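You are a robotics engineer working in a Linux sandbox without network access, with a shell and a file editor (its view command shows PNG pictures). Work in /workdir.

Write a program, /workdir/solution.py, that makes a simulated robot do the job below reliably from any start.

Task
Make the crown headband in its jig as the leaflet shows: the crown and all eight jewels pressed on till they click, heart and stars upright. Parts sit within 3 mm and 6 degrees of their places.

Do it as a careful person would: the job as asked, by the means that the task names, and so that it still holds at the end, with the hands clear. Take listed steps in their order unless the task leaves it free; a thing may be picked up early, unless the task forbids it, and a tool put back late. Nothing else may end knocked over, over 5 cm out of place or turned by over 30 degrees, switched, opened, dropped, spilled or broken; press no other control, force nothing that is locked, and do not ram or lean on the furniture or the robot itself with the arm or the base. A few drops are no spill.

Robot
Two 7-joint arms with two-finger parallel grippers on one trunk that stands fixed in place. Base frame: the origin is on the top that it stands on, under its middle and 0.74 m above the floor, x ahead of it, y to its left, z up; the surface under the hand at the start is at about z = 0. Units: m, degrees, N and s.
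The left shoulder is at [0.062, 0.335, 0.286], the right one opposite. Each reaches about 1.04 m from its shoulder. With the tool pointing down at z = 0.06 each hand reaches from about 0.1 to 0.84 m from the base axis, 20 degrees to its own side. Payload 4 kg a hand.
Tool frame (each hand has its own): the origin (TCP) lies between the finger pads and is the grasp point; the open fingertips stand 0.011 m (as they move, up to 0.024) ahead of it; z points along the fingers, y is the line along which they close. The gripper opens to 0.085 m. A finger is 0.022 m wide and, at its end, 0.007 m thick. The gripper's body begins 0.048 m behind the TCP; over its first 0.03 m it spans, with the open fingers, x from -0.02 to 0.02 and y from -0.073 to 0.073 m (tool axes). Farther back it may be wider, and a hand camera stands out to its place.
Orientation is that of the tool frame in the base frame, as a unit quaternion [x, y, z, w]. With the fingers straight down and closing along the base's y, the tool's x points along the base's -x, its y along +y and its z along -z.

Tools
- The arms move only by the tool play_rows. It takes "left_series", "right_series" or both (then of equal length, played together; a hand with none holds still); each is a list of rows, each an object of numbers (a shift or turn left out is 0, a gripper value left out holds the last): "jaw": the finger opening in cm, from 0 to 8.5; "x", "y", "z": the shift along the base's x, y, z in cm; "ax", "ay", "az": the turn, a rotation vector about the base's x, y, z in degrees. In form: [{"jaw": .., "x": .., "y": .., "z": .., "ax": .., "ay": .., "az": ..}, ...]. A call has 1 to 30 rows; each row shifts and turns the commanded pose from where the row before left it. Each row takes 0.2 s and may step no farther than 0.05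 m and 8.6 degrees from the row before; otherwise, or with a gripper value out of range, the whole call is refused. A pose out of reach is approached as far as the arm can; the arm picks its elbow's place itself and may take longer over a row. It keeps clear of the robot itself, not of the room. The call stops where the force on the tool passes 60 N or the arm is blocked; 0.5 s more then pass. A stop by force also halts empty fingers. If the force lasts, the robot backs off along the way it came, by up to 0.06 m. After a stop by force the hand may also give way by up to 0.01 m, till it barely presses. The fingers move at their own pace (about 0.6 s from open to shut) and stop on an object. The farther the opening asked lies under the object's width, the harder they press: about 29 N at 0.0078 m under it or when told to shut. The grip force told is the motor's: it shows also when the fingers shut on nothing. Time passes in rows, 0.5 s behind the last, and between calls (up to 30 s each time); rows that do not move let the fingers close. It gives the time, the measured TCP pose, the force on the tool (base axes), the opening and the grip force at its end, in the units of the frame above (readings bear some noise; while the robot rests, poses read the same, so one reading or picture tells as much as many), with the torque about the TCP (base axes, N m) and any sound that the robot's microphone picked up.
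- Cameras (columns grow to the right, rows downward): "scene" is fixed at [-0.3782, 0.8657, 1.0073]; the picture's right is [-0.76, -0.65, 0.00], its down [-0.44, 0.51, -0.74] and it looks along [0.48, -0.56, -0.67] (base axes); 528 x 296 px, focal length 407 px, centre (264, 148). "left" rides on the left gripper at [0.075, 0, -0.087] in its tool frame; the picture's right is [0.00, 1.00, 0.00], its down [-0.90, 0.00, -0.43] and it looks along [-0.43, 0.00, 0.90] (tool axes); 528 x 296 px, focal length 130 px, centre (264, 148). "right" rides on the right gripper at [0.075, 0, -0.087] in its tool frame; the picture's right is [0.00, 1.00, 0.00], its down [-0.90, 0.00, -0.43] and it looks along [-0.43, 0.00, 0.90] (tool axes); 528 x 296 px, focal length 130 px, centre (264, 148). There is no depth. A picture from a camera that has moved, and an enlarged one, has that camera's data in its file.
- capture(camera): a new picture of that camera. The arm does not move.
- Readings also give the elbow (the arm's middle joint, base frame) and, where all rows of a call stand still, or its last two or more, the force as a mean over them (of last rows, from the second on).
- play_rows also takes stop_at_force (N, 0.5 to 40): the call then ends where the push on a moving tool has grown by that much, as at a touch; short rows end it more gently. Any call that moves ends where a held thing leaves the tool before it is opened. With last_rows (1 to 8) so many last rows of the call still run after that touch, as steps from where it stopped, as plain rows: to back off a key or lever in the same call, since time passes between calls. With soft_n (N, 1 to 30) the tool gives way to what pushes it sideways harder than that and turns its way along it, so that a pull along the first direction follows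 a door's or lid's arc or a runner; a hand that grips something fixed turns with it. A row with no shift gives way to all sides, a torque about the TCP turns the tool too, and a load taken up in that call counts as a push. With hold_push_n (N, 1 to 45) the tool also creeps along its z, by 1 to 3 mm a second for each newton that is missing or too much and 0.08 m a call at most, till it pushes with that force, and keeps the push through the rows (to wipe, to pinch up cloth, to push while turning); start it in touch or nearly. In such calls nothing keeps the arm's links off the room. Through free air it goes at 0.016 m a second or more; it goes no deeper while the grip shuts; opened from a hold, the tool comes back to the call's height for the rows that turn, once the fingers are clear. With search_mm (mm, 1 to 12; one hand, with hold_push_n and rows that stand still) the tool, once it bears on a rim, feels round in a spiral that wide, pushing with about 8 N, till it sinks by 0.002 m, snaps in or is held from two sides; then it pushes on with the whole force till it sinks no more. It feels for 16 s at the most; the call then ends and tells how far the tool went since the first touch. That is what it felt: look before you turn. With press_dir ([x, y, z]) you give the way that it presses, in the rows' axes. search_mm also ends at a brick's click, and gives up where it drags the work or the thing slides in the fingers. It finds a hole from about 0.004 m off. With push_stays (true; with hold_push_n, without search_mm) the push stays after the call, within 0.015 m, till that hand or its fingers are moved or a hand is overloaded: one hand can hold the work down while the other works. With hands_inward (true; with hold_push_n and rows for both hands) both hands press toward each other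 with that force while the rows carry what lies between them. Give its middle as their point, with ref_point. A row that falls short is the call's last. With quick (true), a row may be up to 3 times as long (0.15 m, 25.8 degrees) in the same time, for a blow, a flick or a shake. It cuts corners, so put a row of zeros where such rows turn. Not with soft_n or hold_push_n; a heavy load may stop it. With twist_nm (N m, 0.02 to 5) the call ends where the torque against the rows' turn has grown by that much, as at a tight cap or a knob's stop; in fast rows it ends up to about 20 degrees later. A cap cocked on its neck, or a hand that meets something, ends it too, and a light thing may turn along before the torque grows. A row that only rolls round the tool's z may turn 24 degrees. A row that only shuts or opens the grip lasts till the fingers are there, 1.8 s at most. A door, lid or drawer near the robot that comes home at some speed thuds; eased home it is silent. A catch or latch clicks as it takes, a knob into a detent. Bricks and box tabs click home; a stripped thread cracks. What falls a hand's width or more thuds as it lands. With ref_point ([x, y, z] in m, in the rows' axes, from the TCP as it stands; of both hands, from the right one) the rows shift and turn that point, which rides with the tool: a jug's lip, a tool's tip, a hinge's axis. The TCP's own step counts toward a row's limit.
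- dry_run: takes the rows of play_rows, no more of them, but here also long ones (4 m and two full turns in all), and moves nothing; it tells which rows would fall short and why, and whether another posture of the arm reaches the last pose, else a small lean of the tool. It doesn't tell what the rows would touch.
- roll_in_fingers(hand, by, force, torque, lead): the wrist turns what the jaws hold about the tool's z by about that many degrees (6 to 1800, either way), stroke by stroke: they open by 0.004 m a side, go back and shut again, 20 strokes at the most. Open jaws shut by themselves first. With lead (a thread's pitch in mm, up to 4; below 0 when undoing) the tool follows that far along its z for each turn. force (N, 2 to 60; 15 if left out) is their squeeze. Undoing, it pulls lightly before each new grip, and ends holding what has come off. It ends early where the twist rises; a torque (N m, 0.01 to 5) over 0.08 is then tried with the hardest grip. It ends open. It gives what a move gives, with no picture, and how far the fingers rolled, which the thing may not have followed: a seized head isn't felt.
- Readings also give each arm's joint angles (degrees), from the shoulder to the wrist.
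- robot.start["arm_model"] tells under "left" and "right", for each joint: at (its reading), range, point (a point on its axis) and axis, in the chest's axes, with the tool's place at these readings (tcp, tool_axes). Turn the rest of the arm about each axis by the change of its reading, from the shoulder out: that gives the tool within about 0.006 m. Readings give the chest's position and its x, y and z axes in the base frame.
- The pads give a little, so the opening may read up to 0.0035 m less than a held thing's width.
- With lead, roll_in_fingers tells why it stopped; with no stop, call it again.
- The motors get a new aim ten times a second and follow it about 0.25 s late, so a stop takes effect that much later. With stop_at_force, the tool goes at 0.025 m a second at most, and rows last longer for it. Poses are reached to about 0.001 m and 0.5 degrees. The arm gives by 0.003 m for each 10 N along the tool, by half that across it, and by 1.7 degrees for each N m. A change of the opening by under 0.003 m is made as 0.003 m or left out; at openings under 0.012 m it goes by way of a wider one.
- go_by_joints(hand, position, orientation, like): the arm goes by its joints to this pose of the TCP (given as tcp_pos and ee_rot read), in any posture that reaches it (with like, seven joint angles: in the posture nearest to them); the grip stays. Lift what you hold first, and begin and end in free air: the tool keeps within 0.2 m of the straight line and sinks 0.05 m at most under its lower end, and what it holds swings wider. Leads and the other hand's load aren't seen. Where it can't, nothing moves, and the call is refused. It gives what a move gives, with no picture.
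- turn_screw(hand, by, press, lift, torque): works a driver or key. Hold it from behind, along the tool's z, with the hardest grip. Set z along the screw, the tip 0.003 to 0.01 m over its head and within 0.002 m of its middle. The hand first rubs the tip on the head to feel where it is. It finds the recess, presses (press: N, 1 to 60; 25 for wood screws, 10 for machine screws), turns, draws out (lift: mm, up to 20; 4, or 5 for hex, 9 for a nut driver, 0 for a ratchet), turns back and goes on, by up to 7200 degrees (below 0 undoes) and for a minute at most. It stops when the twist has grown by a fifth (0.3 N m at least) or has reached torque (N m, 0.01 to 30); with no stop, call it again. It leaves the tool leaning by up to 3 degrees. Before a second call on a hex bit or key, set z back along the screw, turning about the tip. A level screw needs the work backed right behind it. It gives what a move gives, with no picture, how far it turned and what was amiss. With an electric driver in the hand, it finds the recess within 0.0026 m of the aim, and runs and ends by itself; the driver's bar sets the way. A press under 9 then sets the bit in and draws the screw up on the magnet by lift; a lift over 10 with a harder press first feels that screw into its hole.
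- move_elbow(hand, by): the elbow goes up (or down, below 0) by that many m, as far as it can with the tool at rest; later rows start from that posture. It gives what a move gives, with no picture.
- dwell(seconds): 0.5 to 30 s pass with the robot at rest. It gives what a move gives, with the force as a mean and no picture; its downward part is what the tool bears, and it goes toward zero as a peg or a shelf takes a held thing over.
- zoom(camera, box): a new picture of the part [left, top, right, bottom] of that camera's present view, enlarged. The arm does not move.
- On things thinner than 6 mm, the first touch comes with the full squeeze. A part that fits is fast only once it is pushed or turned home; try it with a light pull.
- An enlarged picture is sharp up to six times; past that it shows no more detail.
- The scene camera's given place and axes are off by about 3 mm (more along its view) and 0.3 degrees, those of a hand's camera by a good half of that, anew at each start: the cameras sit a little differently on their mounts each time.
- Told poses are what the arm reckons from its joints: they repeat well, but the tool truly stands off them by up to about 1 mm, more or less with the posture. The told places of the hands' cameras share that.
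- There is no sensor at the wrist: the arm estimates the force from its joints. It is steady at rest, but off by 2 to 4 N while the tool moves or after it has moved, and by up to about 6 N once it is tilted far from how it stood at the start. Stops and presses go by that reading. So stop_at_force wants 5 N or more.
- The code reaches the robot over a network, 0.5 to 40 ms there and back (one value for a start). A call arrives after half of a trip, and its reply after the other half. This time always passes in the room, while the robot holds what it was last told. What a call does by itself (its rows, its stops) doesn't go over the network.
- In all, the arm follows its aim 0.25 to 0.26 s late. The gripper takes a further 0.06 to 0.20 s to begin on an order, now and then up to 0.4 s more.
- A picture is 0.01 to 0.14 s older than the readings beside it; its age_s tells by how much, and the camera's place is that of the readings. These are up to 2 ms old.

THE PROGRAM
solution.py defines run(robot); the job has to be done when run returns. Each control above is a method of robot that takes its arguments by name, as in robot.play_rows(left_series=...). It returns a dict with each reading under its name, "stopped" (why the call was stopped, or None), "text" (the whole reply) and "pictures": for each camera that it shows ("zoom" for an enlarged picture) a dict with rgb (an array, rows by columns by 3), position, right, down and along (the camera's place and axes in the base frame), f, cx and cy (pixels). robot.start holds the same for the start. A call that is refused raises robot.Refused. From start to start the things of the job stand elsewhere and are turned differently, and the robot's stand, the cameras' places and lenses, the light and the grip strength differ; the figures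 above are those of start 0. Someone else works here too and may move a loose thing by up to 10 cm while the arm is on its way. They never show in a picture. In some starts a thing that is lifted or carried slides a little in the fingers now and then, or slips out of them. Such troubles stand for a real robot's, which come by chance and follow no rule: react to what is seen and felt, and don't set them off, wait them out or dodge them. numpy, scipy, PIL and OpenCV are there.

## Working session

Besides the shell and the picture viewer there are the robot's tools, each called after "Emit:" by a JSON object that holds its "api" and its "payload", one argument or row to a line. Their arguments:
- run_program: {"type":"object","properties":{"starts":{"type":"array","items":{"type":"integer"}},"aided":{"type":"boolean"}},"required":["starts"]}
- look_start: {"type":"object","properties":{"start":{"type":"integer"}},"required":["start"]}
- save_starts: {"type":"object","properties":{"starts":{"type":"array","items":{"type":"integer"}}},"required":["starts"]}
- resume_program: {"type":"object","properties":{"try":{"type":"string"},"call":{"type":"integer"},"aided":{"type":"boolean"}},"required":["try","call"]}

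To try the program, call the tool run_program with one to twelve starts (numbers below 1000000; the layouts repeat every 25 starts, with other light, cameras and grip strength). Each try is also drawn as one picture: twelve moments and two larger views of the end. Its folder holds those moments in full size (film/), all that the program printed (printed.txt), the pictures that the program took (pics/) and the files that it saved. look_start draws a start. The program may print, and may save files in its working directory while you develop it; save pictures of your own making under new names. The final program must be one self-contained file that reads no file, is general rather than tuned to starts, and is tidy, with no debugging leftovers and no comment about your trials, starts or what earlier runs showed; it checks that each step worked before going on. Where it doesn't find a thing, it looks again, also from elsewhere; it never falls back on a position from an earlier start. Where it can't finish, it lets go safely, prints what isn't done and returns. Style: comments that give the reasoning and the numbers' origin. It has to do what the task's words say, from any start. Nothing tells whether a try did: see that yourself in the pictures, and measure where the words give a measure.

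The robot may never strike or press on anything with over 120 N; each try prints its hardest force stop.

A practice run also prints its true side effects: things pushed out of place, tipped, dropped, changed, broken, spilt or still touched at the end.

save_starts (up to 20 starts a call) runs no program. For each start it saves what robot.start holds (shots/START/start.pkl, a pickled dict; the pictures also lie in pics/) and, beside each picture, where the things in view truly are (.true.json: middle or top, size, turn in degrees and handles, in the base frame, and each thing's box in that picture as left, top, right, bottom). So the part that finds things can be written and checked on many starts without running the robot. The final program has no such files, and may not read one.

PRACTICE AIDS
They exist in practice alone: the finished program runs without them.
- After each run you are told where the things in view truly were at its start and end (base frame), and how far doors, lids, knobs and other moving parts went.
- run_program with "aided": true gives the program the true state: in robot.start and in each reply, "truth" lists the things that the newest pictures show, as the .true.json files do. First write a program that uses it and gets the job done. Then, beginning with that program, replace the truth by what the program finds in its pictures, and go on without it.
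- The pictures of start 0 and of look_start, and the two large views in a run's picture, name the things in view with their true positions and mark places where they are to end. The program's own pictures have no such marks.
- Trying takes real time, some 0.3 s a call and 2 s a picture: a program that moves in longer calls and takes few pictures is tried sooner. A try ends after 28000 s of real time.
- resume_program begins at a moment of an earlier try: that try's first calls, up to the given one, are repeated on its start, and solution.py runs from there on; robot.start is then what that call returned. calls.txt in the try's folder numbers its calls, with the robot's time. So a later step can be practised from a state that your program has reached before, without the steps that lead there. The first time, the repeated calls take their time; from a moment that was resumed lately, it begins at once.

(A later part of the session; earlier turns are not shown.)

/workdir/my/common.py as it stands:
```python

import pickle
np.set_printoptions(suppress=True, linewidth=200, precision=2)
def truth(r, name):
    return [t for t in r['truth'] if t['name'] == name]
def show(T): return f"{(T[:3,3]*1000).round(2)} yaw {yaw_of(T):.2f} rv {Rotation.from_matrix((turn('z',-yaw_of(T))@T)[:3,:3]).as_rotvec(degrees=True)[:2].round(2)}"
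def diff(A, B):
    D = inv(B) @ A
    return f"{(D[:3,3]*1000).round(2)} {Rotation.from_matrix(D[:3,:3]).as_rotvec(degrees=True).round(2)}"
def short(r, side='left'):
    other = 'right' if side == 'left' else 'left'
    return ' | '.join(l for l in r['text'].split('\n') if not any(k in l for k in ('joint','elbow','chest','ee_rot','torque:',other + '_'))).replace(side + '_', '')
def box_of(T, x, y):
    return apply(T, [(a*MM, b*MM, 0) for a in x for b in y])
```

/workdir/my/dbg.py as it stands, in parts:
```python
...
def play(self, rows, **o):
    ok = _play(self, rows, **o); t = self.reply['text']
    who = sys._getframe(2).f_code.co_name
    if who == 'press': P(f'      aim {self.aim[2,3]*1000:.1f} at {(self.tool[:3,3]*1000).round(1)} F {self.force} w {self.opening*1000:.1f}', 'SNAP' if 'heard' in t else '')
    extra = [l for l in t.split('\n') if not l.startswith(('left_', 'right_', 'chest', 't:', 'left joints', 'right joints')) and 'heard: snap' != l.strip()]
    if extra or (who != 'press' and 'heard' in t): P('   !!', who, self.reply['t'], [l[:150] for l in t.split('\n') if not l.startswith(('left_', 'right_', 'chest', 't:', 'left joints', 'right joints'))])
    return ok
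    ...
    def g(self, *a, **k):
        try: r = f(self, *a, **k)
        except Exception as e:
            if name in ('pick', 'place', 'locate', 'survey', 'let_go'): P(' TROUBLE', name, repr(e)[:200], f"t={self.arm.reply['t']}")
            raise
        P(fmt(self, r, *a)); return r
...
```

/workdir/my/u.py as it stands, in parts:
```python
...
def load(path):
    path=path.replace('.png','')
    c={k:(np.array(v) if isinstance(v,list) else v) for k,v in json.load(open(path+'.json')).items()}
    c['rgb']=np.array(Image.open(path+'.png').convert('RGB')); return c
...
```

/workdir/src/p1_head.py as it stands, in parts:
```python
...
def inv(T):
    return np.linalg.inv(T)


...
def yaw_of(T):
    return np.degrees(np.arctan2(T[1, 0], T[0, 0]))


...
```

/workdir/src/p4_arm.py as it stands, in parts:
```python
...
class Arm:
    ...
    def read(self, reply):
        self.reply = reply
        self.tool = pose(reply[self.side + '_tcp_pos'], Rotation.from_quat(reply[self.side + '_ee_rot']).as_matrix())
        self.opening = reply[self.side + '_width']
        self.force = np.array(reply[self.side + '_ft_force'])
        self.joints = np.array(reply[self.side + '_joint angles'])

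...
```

```bash
cd /workdir && sed -i "s/not l.startswith(('left_', 'right_', 'chest', 't:', 'left joints', 'right joints'))/not l.startswith(NOISE)/g; s/^LOG = /NOISE = ('left_', 'right_', 'chest', 't:', 'left joints', 'right joints', 'head pan', 'hardest press', 'stops so far')\nLOG = /" my/dbg.py && grep -v '!!' runs/016_start17/log.txt | sed -n '/== red heart t=73/,$p' | cut -c1-175 | grep -v 'measure_crown\|match' | head -70
```

```text
== red heart t=73.8 [ 227.  -288.8   12.3] yaw -36.0 tilt 0.0
  plan left across 0.0 tool [ 226.3 -289.7   29.5] yaw -36.0 tilt 0.0 spin 0 gap 0.062 0.075
   fit#9 sight red he n=1 q=1.00 d=[-0.07 -0.34 -0.53] [-0.06 -0.01 -2.  ] | [ 228.8 -285.4   11.8] yaw -62.0 tilt 0.1
  plan left across 0.0 tool [ 227.7 -285.9   29. ] yaw -62.0 tilt 0.1 spin 0 gap 0.050 0.075
   fit#10 pick red he n=2 q=0.97 d=[0.77 0.47 2.  ] [-0.02 -0.08 -0.24] | [ 229.5 -285.9   13.8] yaw -62.2 tilt 0.1
   fit#11 pick red he n=1 q=1.00 d=[ 0.    0.09 -0.08] [ 0.   -0.    0.05] | [ 229.6 -285.8   13.7] yaw -62.2 tilt 0.1
   fit#12 pick red he n=3 q=0.98 d=[-0.21 -0.17 -0.46] [-0.02  0.03 -0.03] | [ 229.3 -285.7   13.3] yaw -62.3 tilt 0.1
   fit#13 pick red he n=1 q=0.98 d=[ 0.04 -0.14  0.02] [-0.06  0.16  0.02] | [ 229.2 -285.9   13.3] yaw -62.2 tilt 0.2
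   fit#14 check_hold red he n=1 q=0.99 d=[ 0.4  -0.12  0.17] [-0.02  0.16  0.42] | [ 229.4 -286.2   13.5] yaw -61.9 tilt 0.2
  picked w 21.6/21.1 grip 39.6
   fit#15 check_hold red he n=1 q=0.76 d=[ 0.44 -0.17  3.34] [-0.03  0.11 -0.92] | [217.   -0.6  55.6] yaw -91.4 tilt 0.3
    home [216.3   0.4  50.1] q [ 63.2  29.8  -1.7 120.1   1.7  30.4  24.7]
      aim 61.1 at [216.    0.1  61.2] F [ 1.1  1.3 -0.3] w 21.6 
      aim 59.1 at [217.    0.4  59.3] F [ 1.1 -0.2 -1. ] w 21.6 
      aim 57.6 at [216.1   0.4  58.1] F [ 1.   0.5 -1.2] w 21.6 
      aim 52.1 at [215.9   0.3  52.4] F [-1.   0.7  1.4] w 21.6 
      aim 49.6 at [216.    0.3  52.2] F [-1.4  1.9  7.1] w 21.6 
      aim 47.1 at [216.1  -0.   52.1] F [-1.8  2.9 11.8] w 21.6 
      aim 44.6 at [216.3  -0.1  51.4] F [-1.4  2.6 15.9] w 21.6 
      aim 42.1 at [216.3  -0.2  51.3] F [-2.   3.5 21.4] w 21.6 
      aim 39.6 at [216.3  -0.2  51.3] F [-2.5  5.2 28.7] w 21.6 
      aim 37.1 at [216.4  -0.3  51.3] F [-2.9  6.2 33.4] w 21.6 
      aim 51.3 at [216.3   0.1  51.4] F [-0.7  0.9  2.3] w 21.6 
    PRESS False [-0.  -0.3  1.3]
   fit#16 check_hold red he n=1 q=0.79 d=[0.3  0.03 0.44] [-0.    0.03 -0.17] | [217.1  -0.7  51.9] yaw -91.0 tilt 0.2
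    home [216.3   0.7  49.6] q [ 63.   30.4  -1.9 120.4   1.9  29.5  24. ]
      aim 60.6 at [216.4   0.4  60.1] F [ 1.6  0.4 -0.6] w 21.6 
      aim 58.6 at [216.2   1.3  57.7] F [1.1 0.5 0.8] w 21.6 
      aim 57.1 at [216.4   0.1  56.6] F [0.6 0.6 0.4] w 21.6 
      aim 56.1 at [215.9   1.1  55.6] F [1.2 0.2 0.3] w 21.6 
      aim 51.6 at [216.5   0.3  52.3] F [0.8 1.1 3.3] w 21.6 
      aim 49.1 at [216.6   0.2  52.2] F [ 0.1  2.6 10.5] w 21.6 
      aim 46.6 at [216.6   0.1  52.1] F [-0.4  3.5 15.6] w 21.6 
      aim 44.1 at [216.3   0.5  51.2] F [-0.7  4.1 18.8] w 21.6 
      aim 41.6 at [216.4   0.4  51.2] F [-1.   5.2 25.4] w 21.6 
      aim 39.1 at [216.4   0.3  51.2] F [-1.8  6.5 32.7] w 21.6 
      aim 51.2 at [216.4   0.2  51.3] F [0.8 0.7 3.9] w 21.6 
    PRESS False [ 0.1 -0.5  1.7]
 TROUBLE place Trouble('the red heart did not click') t=135.5
  let go
== red heart t=161.7 [ 229.  -284.8   12.3] yaw -72.0 tilt 0.0
  plan left across 0.0 tool [ 227.9 -285.1   29.5] yaw -72.0 tilt 0.0 spin 0 gap 0.048 0.075
   fit#17 sight red he n=1 q=1.00 d=[-0.2   0.15 -0.39] [ 0.04 -0.09 -1.65] | [ 229.  -283.8   11.9] yaw -61.6 tilt 0.1
  plan left across 0.0 tool [ 228.  -284.4   29.1] yaw -61.6 tilt 0.1 spin 0 gap 0.050 0.075
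   fit#18 pick red he n=2 q=1.00 d=[ 0.53 -0.11  1.47] [-0.02 -0.07 -0.02] | [ 229.2 -284.4   13.4] yaw -61.7 tilt 0.2
   fit#19 pick red he n=1 q=1.00 d=[-0.04 -0.   -0.01] [-0.03  0.03 -0.02] | [ 229.2 -284.3   13.4] yaw -61.7 tilt 0.1
   fit#20 pick red he n=3 q=0.94 d=[-0.2  -0.01 -0.46] [-0.03 -0.   -0.13] | [ 229.1 -284.2   12.9] yaw -61.8 tilt 0.2
   fit#21 pick red he n=1 q=0.97 d=[ 0.13 -0.09  0.  ] [-0.05  0.2  -0.03] | [ 229.1 -284.3   12.9] yaw -61.8 tilt 0.1
   fit#22 check_hold red he n=1 q=0.98 d=[ 0.41 -0.13  0.16] [-0.01  0.17  0.44] | [ 229.1 -284.6   13.1] yaw -61.4 tilt 0.0
  picked w 21.6/21.1 grip 39.9
   fit#23 check_hold red he n=1 q=0.74 d=[ 0.58 -0.1   0.88] [-0.02  0.07 -1.05] | [217.   -1.2  52.9] yaw -91.6 tilt 0.2
    home [216.3   0.8  51.5] q [ 63.3  29.8  -1.5 120.6   1.3  29.4  25.1]
      aim 62.5 at [215.8   1.1  62.2] F [2.  0.7 0.9] w 21.6 
      aim 60.5 at [217.1   0.3  60.5] F [2.7 0.  0.3] w 21.6 
      aim 59.0 at [215.8   0.9  59.4] F [ 2.2 -0.2 -0.5] w 21.6 
      aim 58.0 at [215.8   0.8  58.1] F [ 2.  -0.6 -0.3] w 21.6 
      aim 53.5 at [216.7   0.4  54.1] F [ 1.5 -0.9 -0.6] w 21.6 
      aim 51.0 at [216.8   0.2  53.9] F [0.8 0.7 7. ] w 21.6 
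      aim 48.5 at [216.8   0.2  53.8] F [ 0.9  0.  11. ] w 21.6 
      aim 46.0 at [216.6   0.3  53. ] F [ 0.   1.6 17.1] w 21.6 SNAP
      aim 53.0 at [216.5   0.4  53. ] F [ 1.5 -1.7  0.2] w 21.6 
    PRESS True [ 0.2 -0.4  1.5]
   fit#25 place red he n=2 q=0.93 d=[-0.44  0.14  0.04] [ 0.02 -0.05  0.55] | [217.6   0.7  36.2] yaw -89.8 tilt 0.1
  placed t=200.3
== blue star t=200.3 [ 183.  -338.8   12.3] yaw 36.0 tilt 0.0
  plan left across 0.0 tool [ 183.6 -337.9   29.5] yaw -36.0 tilt 0.0 spin 72 gap 0.026 0.098
   fit#26 sight blue s n=1 q=1.00 d=[-0.09  0.27 -0.14] [ 0.02 -0.03  0.92] | [ 182.1 -338.6   12.2] yaw 36.9 tilt 0.0
  plan left across 0.0 tool [ 182.7 -337.8   29.4] yaw -35.1 tilt 0.0 spin 72 gap 0.025 0.098
   fit#27 pick blue s n=2 q=1.00 d=[-0.07  0.14 -0.25] [0.02 0.08 0.08] | [ 182.1 -338.5   11.9] yaw -35.0 tilt 0.1
   fit#28 pick blue s n=1 q=1.00 d=[0.09 0.11 0.09] [-0.02  0.12 -0.09] | [ 182.2 -338.4   12. ] yaw -35.1 tilt 0.2
```

```bash
cd /workdir && python3 my/sum.py 016 | grep -E '^(2|13|17) ' | sed 's/!![^|]*/ /g' | cut -c1-900; grep -v '!!' runs/016_start13/log.txt | sed -n '/== blue star/,$p' | cut -c1-165 | grep -v 'match\|n=1 q=[01].[90]\|plan' | head -64
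```

```text
2 cro r0/13 ok-0.3 | red l0/0 T:the red heart is no longer where it was seen | red r0/21 T:the red heart is no longer where it was seen | red l0/0 q0.5@pick q0.0@pick T:the red heart has moved | red l0/0 slip[0.3,-0.1,1.9][0,0,-1] ok1.1 | blu l0/0 ok-0.3 | blu l0/0 MISS1.9 MISS2.5 T:the blue star did not click | blu l0/0 ok0.6 | pur l0/0 slip[0.0,0.4,-0.1][0,0,3] ok0.6 | pin l0/0 slip[0.7,0.2,-2.0][0,0,-6] ok-1.2 | pin l0/0 slip[0.7,0.2,-2.0][0,0,4] ok-1.4 | gre l0/3 ok-0.6 | gre l0/0 ok-0.8
13 cro l-25/5 ok-0.8 | red r0/12 slip[1.3,-0.5,0.9][0,0,1] ok1.9 | blu r0/9 ok1.1 | blu r0/6 MISS2.2 MISS2.5 T:the blue star did not click | blu r0/6 q0.5@pick q0.0@pick T:the blue star has moved | blu r0/6 T:the hand was stopped on its way | blu r0/6  | blu r0/6  | blu r0/6 MISS2.5 MISS2.8 T:the blue star did not click  
17 cro r0/12 ok-0. | red r0/3 T:the red heart is no longer where it was seen | red l0/0 slip[0.4,-0.2,3.3][0,0,-1] MISS1.3 MISS1.7 T:the red heart did not click | red l0/0 ok1.5 | blu l0/0 slip[0.1,0.1,2.5][0,0,-1] MISS-0.4 MISS0.9 T:the blue star did not click T:no clear way for the left arm T:no clear way for the left arm T:no clear way for the left arm T:no clear way for the left arm T:no clear way for the left arm
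== blue star t=133.5 [ 410.1 -544.3   12.3] yaw 36.0 tilt 0.0
   fit#19 pick blue s n=2 q=0.90 d=[0.67 0.08 1.48] [-0.   0.   0.3] | [ 410.6 -544.6   13.4] yaw -50.9 tilt 0.0
   fit#21 pick blue s n=3 q=0.93 d=[ 0.29 -0.01  0.58] [-0.01 -0.01 -0.02] | [ 410.8 -544.8   13.9] yaw -50.9 tilt 0.0
   fit#22 pick blue s n=1 q=0.86 d=[-0.28 -0.06 -0.03] [-0.02 -0.1  -0.06] | [ 410.5 -544.6   13.9] yaw -50.9 tilt 0.1
   fit#23 check_hold blue s n=1 q=0.84 d=[-0.24  0.07 -0.08] [-0.   -0.   -0.86] | [ 410.7 -544.6   13.9] yaw -51.7 tilt 0.0
  picked w 20.7/20.3 grip 44.6
   fit#24 check_hold blue s n=1 q=0.78 d=[ 0.8  -0.12  0.37] [ 0.03  0.11 -0.08] | [ 232.8 -219.5   52. ] yaw 27.4 tilt 0.2
    home [ 234.1 -217.2   53.8] q [ 31.3  22.5  -0.5 139.7  -0.8  26.8  -2.6]
      aim 64.8 at [ 233.6 -217.4   64.6] F [ 1.2 -1.1  1.2] w 20.7 
      aim 62.8 at [ 234.8 -217.2   62.7] F [ 0.8 -0.8  1.7] w 20.7 
      aim 61.3 at [ 234.  -217.4   61.2] F [ 2.2 -0.1  1. ] w 20.7 
      aim 55.8 at [ 234.4 -217.1   56.3] F [0.5 0.  3.1] w 20.7 
      aim 53.3 at [ 234.4 -217.1   56.1] F [ 0.  -0.4 10.8] w 20.7 
      aim 50.8 at [ 234.2 -217.    54.8] F [-0.5 -0.8 14. ] w 20.7 SNAP
      aim 54.8 at [ 234.2 -217.    54.9] F [ 0.4 -0.5  5. ] w 20.7 
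    PRESS True [0.1 0.2 1.1]
   fit#25 measure_crown crown n=2 q=0.84 d=[ 0.68 -0.28  0.06] [ 0.01  0.04 -0.15] | [ 266.2 -229.1   27.9] yaw -44.4 tilt 0.0
   fit#26 place blue s n=2 q=0.89 d=[ 0.02 -0.26  0.19] [0.   0.05 0.46] | [ 232.6 -220.5   36.4] yaw 28.1 tilt 0.1
  placed t=162.1
== blue star t=162.1 [ 374.1 -406.3   12.3] yaw 36.0 tilt 0.0
   fit#28 pick blue s n=2 q=1.00 d=[ 0.25 -0.09  0.57] [ 0.01  0.06 -0.1 ] | [ 376.4 -406.7   12.5] yaw -17.3 tilt 0.1
   fit#30 pick blue s n=3 q=0.98 d=[ 0.04 -0.02  0.06] [ 0.    0.09 -0.08] | [ 376.4 -406.7   12.6] yaw -17.3 tilt 0.2
  picked w 20.7/20.3 grip 44.5
   fit#33 check_hold blue s n=1 q=0.86 d=[ 0.11 -0.05  0.67] [-0.02  0.05 -0.07] | [ 275.8 -262.5   52.5] yaw 27.6 tilt 0.3
    home [ 277.3 -260.6   53.5] q [ 17.3  22.2  -1.4 139.2   3.   24.3   7.2]
      aim 64.5 at [ 277.1 -260.2   64.9] F [ 0.5 -0.9  2.7] w 20.7 
      aim 62.5 at [ 277.1 -261.2   62.5] F [ 1.  -0.1  3.3] w 20.7 
      aim 61.0 at [ 277.5 -260.6   61.2] F [1.9 0.9 3.2] w 20.7 
      aim 55.5 at [ 277.5 -260.6   55.9] F [ 0.7 -1.   3.8] w 20.7 
      aim 53.0 at [ 277.5 -260.7   55.6] F [ 0.3 -2.3 11.2] w 20.7 
      aim 50.5 at [ 277.6 -260.7   55.4] F [-0.1 -2.9 17.4] w 20.7 
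      aim 48.0 at [ 277.9 -260.6   55.2] F [-0.4 -3.5 23.5] w 20.7 
      aim 45.5 at [ 277.9 -260.7   55. ] F [-1.1 -4.1 32.4] w 20.7 
      aim 43.0 at [ 278.  -260.8   54.8] F [-1.6 -4.2 38.3] w 20.7 
      aim 54.8 at [ 277.8 -260.5   55.7] F [ 0.4 -1.3  5. ] w 20.7 
    PRESS False [0.5 0.1 2.2]
   fit#34 check_hold blue s n=1 q=0.88 d=[ 0.22 -0.    0.22] [-0.01  0.04  0.12] | [ 276.4 -262.6   51.8] yaw 27.8 tilt 0.2
    home [ 277.1 -260.7   53.3] q [ 18.3  22.3  -0.8 139.2   3.6  24.3   6.2]
      aim 64.3 at [ 276.6 -260.9   63.9] F [ 2.1 -0.2  1.8] w 20.7 
      aim 62.3 at [ 277.6 -260.5   61.9] F [1.1 0.8 2.5] w 20.7 
      aim 60.8 at [ 276.8 -260.6   60.3] F [2.  0.5 0.9] w 20.7 
      aim 59.8 at [ 276.8 -260.6   59.4] F [ 2.1 -0.3  2.1] w 20.7 
      aim 55.3 at [ 277.3 -260.5   56. ] F [ 1.6 -0.5  5.5] w 20.7 
      aim 52.8 at [ 277.3 -260.6   55.7] F [ 1.6 -1.1 10.3] w 20.7 
      aim 50.3 at [ 277.4 -260.5   55.4] F [ 1.1 -2.2 19.5] w 20.7 
      aim 47.8 at [ 277.5 -260.6   55.2] F [ 0.5 -2.7 25.4] w 20.7 
      aim 45.3 at [ 277.6 -260.7   55. ] F [ 0.  -2.9 31.2] w 20.7 
      aim 42.8 at [ 277.6 -260.7   54.9] F [-0.5 -3.7 40.2] w 20.7 
      aim 54.9 at [ 277.5 -260.5   55.8] F [ 1.9 -0.8  6.7] w 20.7 
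    PRESS False [0.4 0.2 2.5]
 TROUBLE place Trouble('the blue star did not click') t=201.6
  let go
== blue star t=222.5 [ 378.1 -406.3   12.3] yaw 0.0 tilt 0.0
   fit#36 pick blue s n=2 q=0.50 d=[-0.02 -0.01 -0.04] [0.01 0.01 0.  ] | [ 376.2 -406.3   11.9] yaw -15.9 tilt 0.0
 TROUBLE pick Trouble('the blue star has moved') t=232.2
  let go
== blue star t=243.0 [ 374.1 -466.3   12.3] yaw 36.0 tilt 0.0
   fit#39 pick blue s n=2 q=0.95 d=[1.04 0.09 2.4 ] [-0.02 -0.04  0.2 ] | [ 374.  -467.    14.1] yaw -45.2 tilt 0.0
   fit#41 pick blue s n=3 q=0.94 d=[-0.07 -0.02 -0.11] [ 0.01  0.01 -0.12] | [ 373.9 -466.9   14. ] yaw -45.4 tilt 0.0
  picked w 20.7/20.3 grip 44.4
 TROUBLE place Trouble('the hand was stopped on its way') t=260.1
  let go
== blue star t=272.4 [ 392.1 -436.3   12.3] yaw 36.0 tilt 0.0
   fit#45 pick blue s n=2 q=1.00 d=[0.79 0.08 1.82] [ 0.02 -0.01  0.15] | [ 392.4 -437.1   13.5] yaw -45.6 tilt 0.0
```

```bash
cd /workdir && cat > my/t5.py <<'E'
exec(open('/workdir/my/lv.py').read())
R={}
for d in sorted(glob.glob('/workdir/runs/0*')):
    if int(d.split('/')[-1][:3])<int(sys.argv[1]): continue
    try: F=pickle.load(open(d+'/fits.pkl','rb'))
    except: continue
    k=0
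    for i,f in enumerate(F):
        if f[0]=='measure_crown': C=f[6]
        if f[0]=='place':
            p=inv(C)@f[6]; g=inv(C)@f[3]; key=(f[1][:6],*(g[:2,3]*1000).round(0))
            R.setdefault(key,[]).append([*(p[:3,3]*1000),yaw_of(inv(f[3])@f[6]),f[7]])
for k,v in R.items():
    v=np.array(v); print(k,len(v),v.mean(0),v.std(0))
    if 'blue' in k[0]: print(v)
E
python3 my/t5.py 14
```

```text
('red he', np.float64(0.0), np.float64(-8.0)) 4 [-0.55 -7.98  8.16  0.55  0.96] [0.15 0.08 0.22 0.72 0.02]
('blue s', np.float64(-30.0), np.float64(-17.0)) 3 [-30.07 -17.22   8.74  -0.04   0.93] [0.04 0.1  0.18 1.16 0.03]
[[-30.05 -17.36   8.49   0.46   0.89]
 [-30.05 -17.11   8.92   1.06   0.94]
 [-30.13 -17.2    8.8   -1.64   0.96]]
('blue s', np.float64(30.0), np.float64(-17.0)) 2 [ 30.16 -17.05   8.66   0.77   0.96] [0.11 0.1  0.08 0.48 0.  ]
[[ 30.05 -16.96   8.74   0.29   0.96]
 [ 30.27 -17.15   8.58   1.25   0.96]]
('purple', np.float64(-0.0), np.float64(37.0)) 2 [ 0.07 36.9   8.45 -0.37  0.89] [0.08 0.15 0.01 1.12 0.05]
('pink r', np.float64(-32.0), np.float64(24.0)) 2 [-32.22  23.85   8.42   1.68   0.97] [0.02 0.32 0.41 4.2  0.01]
('pink r', np.float64(32.0), np.float64(24.0)) 2 [31.88 23.84  8.36 -3.6   0.97] [0.06 0.51 0.18 0.85 0.01]
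('green ', np.float64(-60.0), np.float64(6.0)) 2 [-60.3    5.54   7.8    1.06   0.99] [0.06 0.03 0.04 0.28 0.01]
('green ', np.float64(60.0), np.float64(6.0)) 2 [59.49  4.95  8.23 -2.84  0.98] [0.13 0.25 0.37 1.56 0.02]
```

```bash
cd /workdir && awk '{print}' runs/016_start13/calls.txt | grep -n '' | sed -n '150,185p' | cut -c1-110
```

```text
150:150 179.8 s play_rows
151:151 181.3 s play_rows
152:152 182.4 s play_rows
153:153 183.5 s play_rows
154:154 184.6 s play_rows
155:155 185.8 s play_rows
156:156 186.9 s play_rows
157:157 188.2 s play_rows
158:158 189.3 s play_rows
159:159 189.3 s zoom
160:160 190.4 s play_rows
161:161 191.3 s play_rows
162:162 192.3 s play_rows
163:163 193.2 s play_rows
164:164 194.7 s play_rows
165:165 195.8 s play_rows
166:166 196.9 s play_rows
167:167 198.0 s play_rows
168:168 199.1 s play_rows
169:169 200.2 s play_rows
170:170 201.6 s play_rows
171:171 203.3 s play_rows
172:172 205.4 s go_by_joints
173:173 206.1 s play_rows
174:174 209.2 s play_rows
175:175 210.9 s play_rows
176:176 213.6 s play_rows
177:177 215.3 s play_rows
178:178 221.8 s go_by_joints
179:179 222.5 s play_rows
180:180 222.5 s capture
181:181 222.6 s zoom
182:182 229.8 s go_by_joints
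183:183 230.6 s play_rows
184:184 230.6 s capture
185:185 230.6 s zoom
```

```bash
cd /workdir && cat > solution.py <<'E'
import numpy as np
def run(robot):
    def P(r): print([l for l in r['text'].split('\n') if not l.startswith(('left','chest','head','right_j','right j','right_e','right_to','right_g'))])
    P(robot.play_rows(right_series=[{'z':-.15}]*3+[{'z':0}]))
    P(robot.play_rows(right_series=[{'z':0}]*3,hold_push_n=28,search_mm=3,press_dir=[0,0,-1]))
    P(robot.play_rows(right_series=[{'z':0}]*3))
E
```

```text
(no output)
```

Emit:
{"api": "resume_program", "payload": {
  "try": "016_start13",
  "call": 163
}}

```text
start 13: the program ran to its end; ended at 205 s after 3 calls; force stops 0; side effects: crown star is still touched; crown heart is still touched; picture: runs/017_start13/film.png
truly, at the start (base frame, m): gold crown middle [0.146, -0.056, 0.007], turned 82.0 degrees; red heart jewel middle [0.393, -0.476, 0.01], turned -6.0 degrees; blue star jewel middle [0.376, -0.406, 0.01], turned -17.0 degrees; blue star jewel middle [0.411, -0.543, 0.01], turned -51.0 degrees; green round jewel middle [0.324, -0.492, 0.01], turned -31.0 degrees; pink round jewel middle [0.436, -0.501, 0.01], turned -22.0 degrees; purple round jewel middle [0.419, -0.433, 0.01], turned -31.0 degrees; pink round jewel middle [0.367, -0.518, 0.01], turned -11.0 degrees; green round jewel middle [0.461, -0.458, 0.01], turned -31.0 degrees; leaflet middle [0.48, -0.102, 0.133], turned -46.0 degrees; jewel tray middle [0.393, -0.475, 0.005], turned -31.0 degrees; pink headband middle [0.211, -0.284, 0.016], turned -45.0 degrees
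truly, at the end (base frame, m): gold crown middle [0.263, -0.227, 0.023], turned -43.0 degrees; red heart jewel middle [0.256, -0.235, 0.033], turned -44.0 degrees; blue star jewel middle [0.271, -0.26, 0.035], turned 28.0 degrees; blue star jewel middle [0.228, -0.219, 0.033], turned 29.0 degrees; green round jewel middle [0.324, -0.492, 0.01], turned -31.0 degrees; pink round jewel middle [0.436, -0.501, 0.01], turned -22.0 degrees; purple round jewel middle [0.419, -0.433, 0.01], turned -31.0 degrees; pink round jewel middle [0.367, -0.518, 0.01], turned -11.0 degrees; green round jewel middle [0.461, -0.458, 0.01], turned -31.0 degrees; pink headband middle [0.209, -0.285, 0.016], turned -43.0 degrees; jewel tray middle [0.393, -0.475, 0.005], turned -31.0 degrees; leaflet middle [0.48, -0.102, 0.133], turned -46.0 degrees
['t: 194.5', 'right_tcp_pos: [0.2773, -0.2605, 0.0559]', 'right_ft_force: [0.8, -0.8, 6.0]', 'right_width: 0.0207']
['t: 203.6', 'right_tcp_pos: [0.2736, -0.2599, 0.0553]', 'right_ft_force: [1.1, -0.9, 2.7]', 'right_mean force: [1.02, 0.07, 10.14]', 'right_width: 0.0207', 'the right tool went since the first touch: [-0.0038, 0.0004, -0.0005]', 'stopped in row 3 (right hand): it sank and bears again, or is held from two sides; the commanded pose is now the measured one']
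['t: 204.7', 'right_tcp_pos: [0.2735, -0.2599, 0.0553]', 'right_ft_force: [2.0, -0.5, 3.1]', 'right_mean force: [1.78, -0.49, 3.29]', 'right_width: 0.0207']
```

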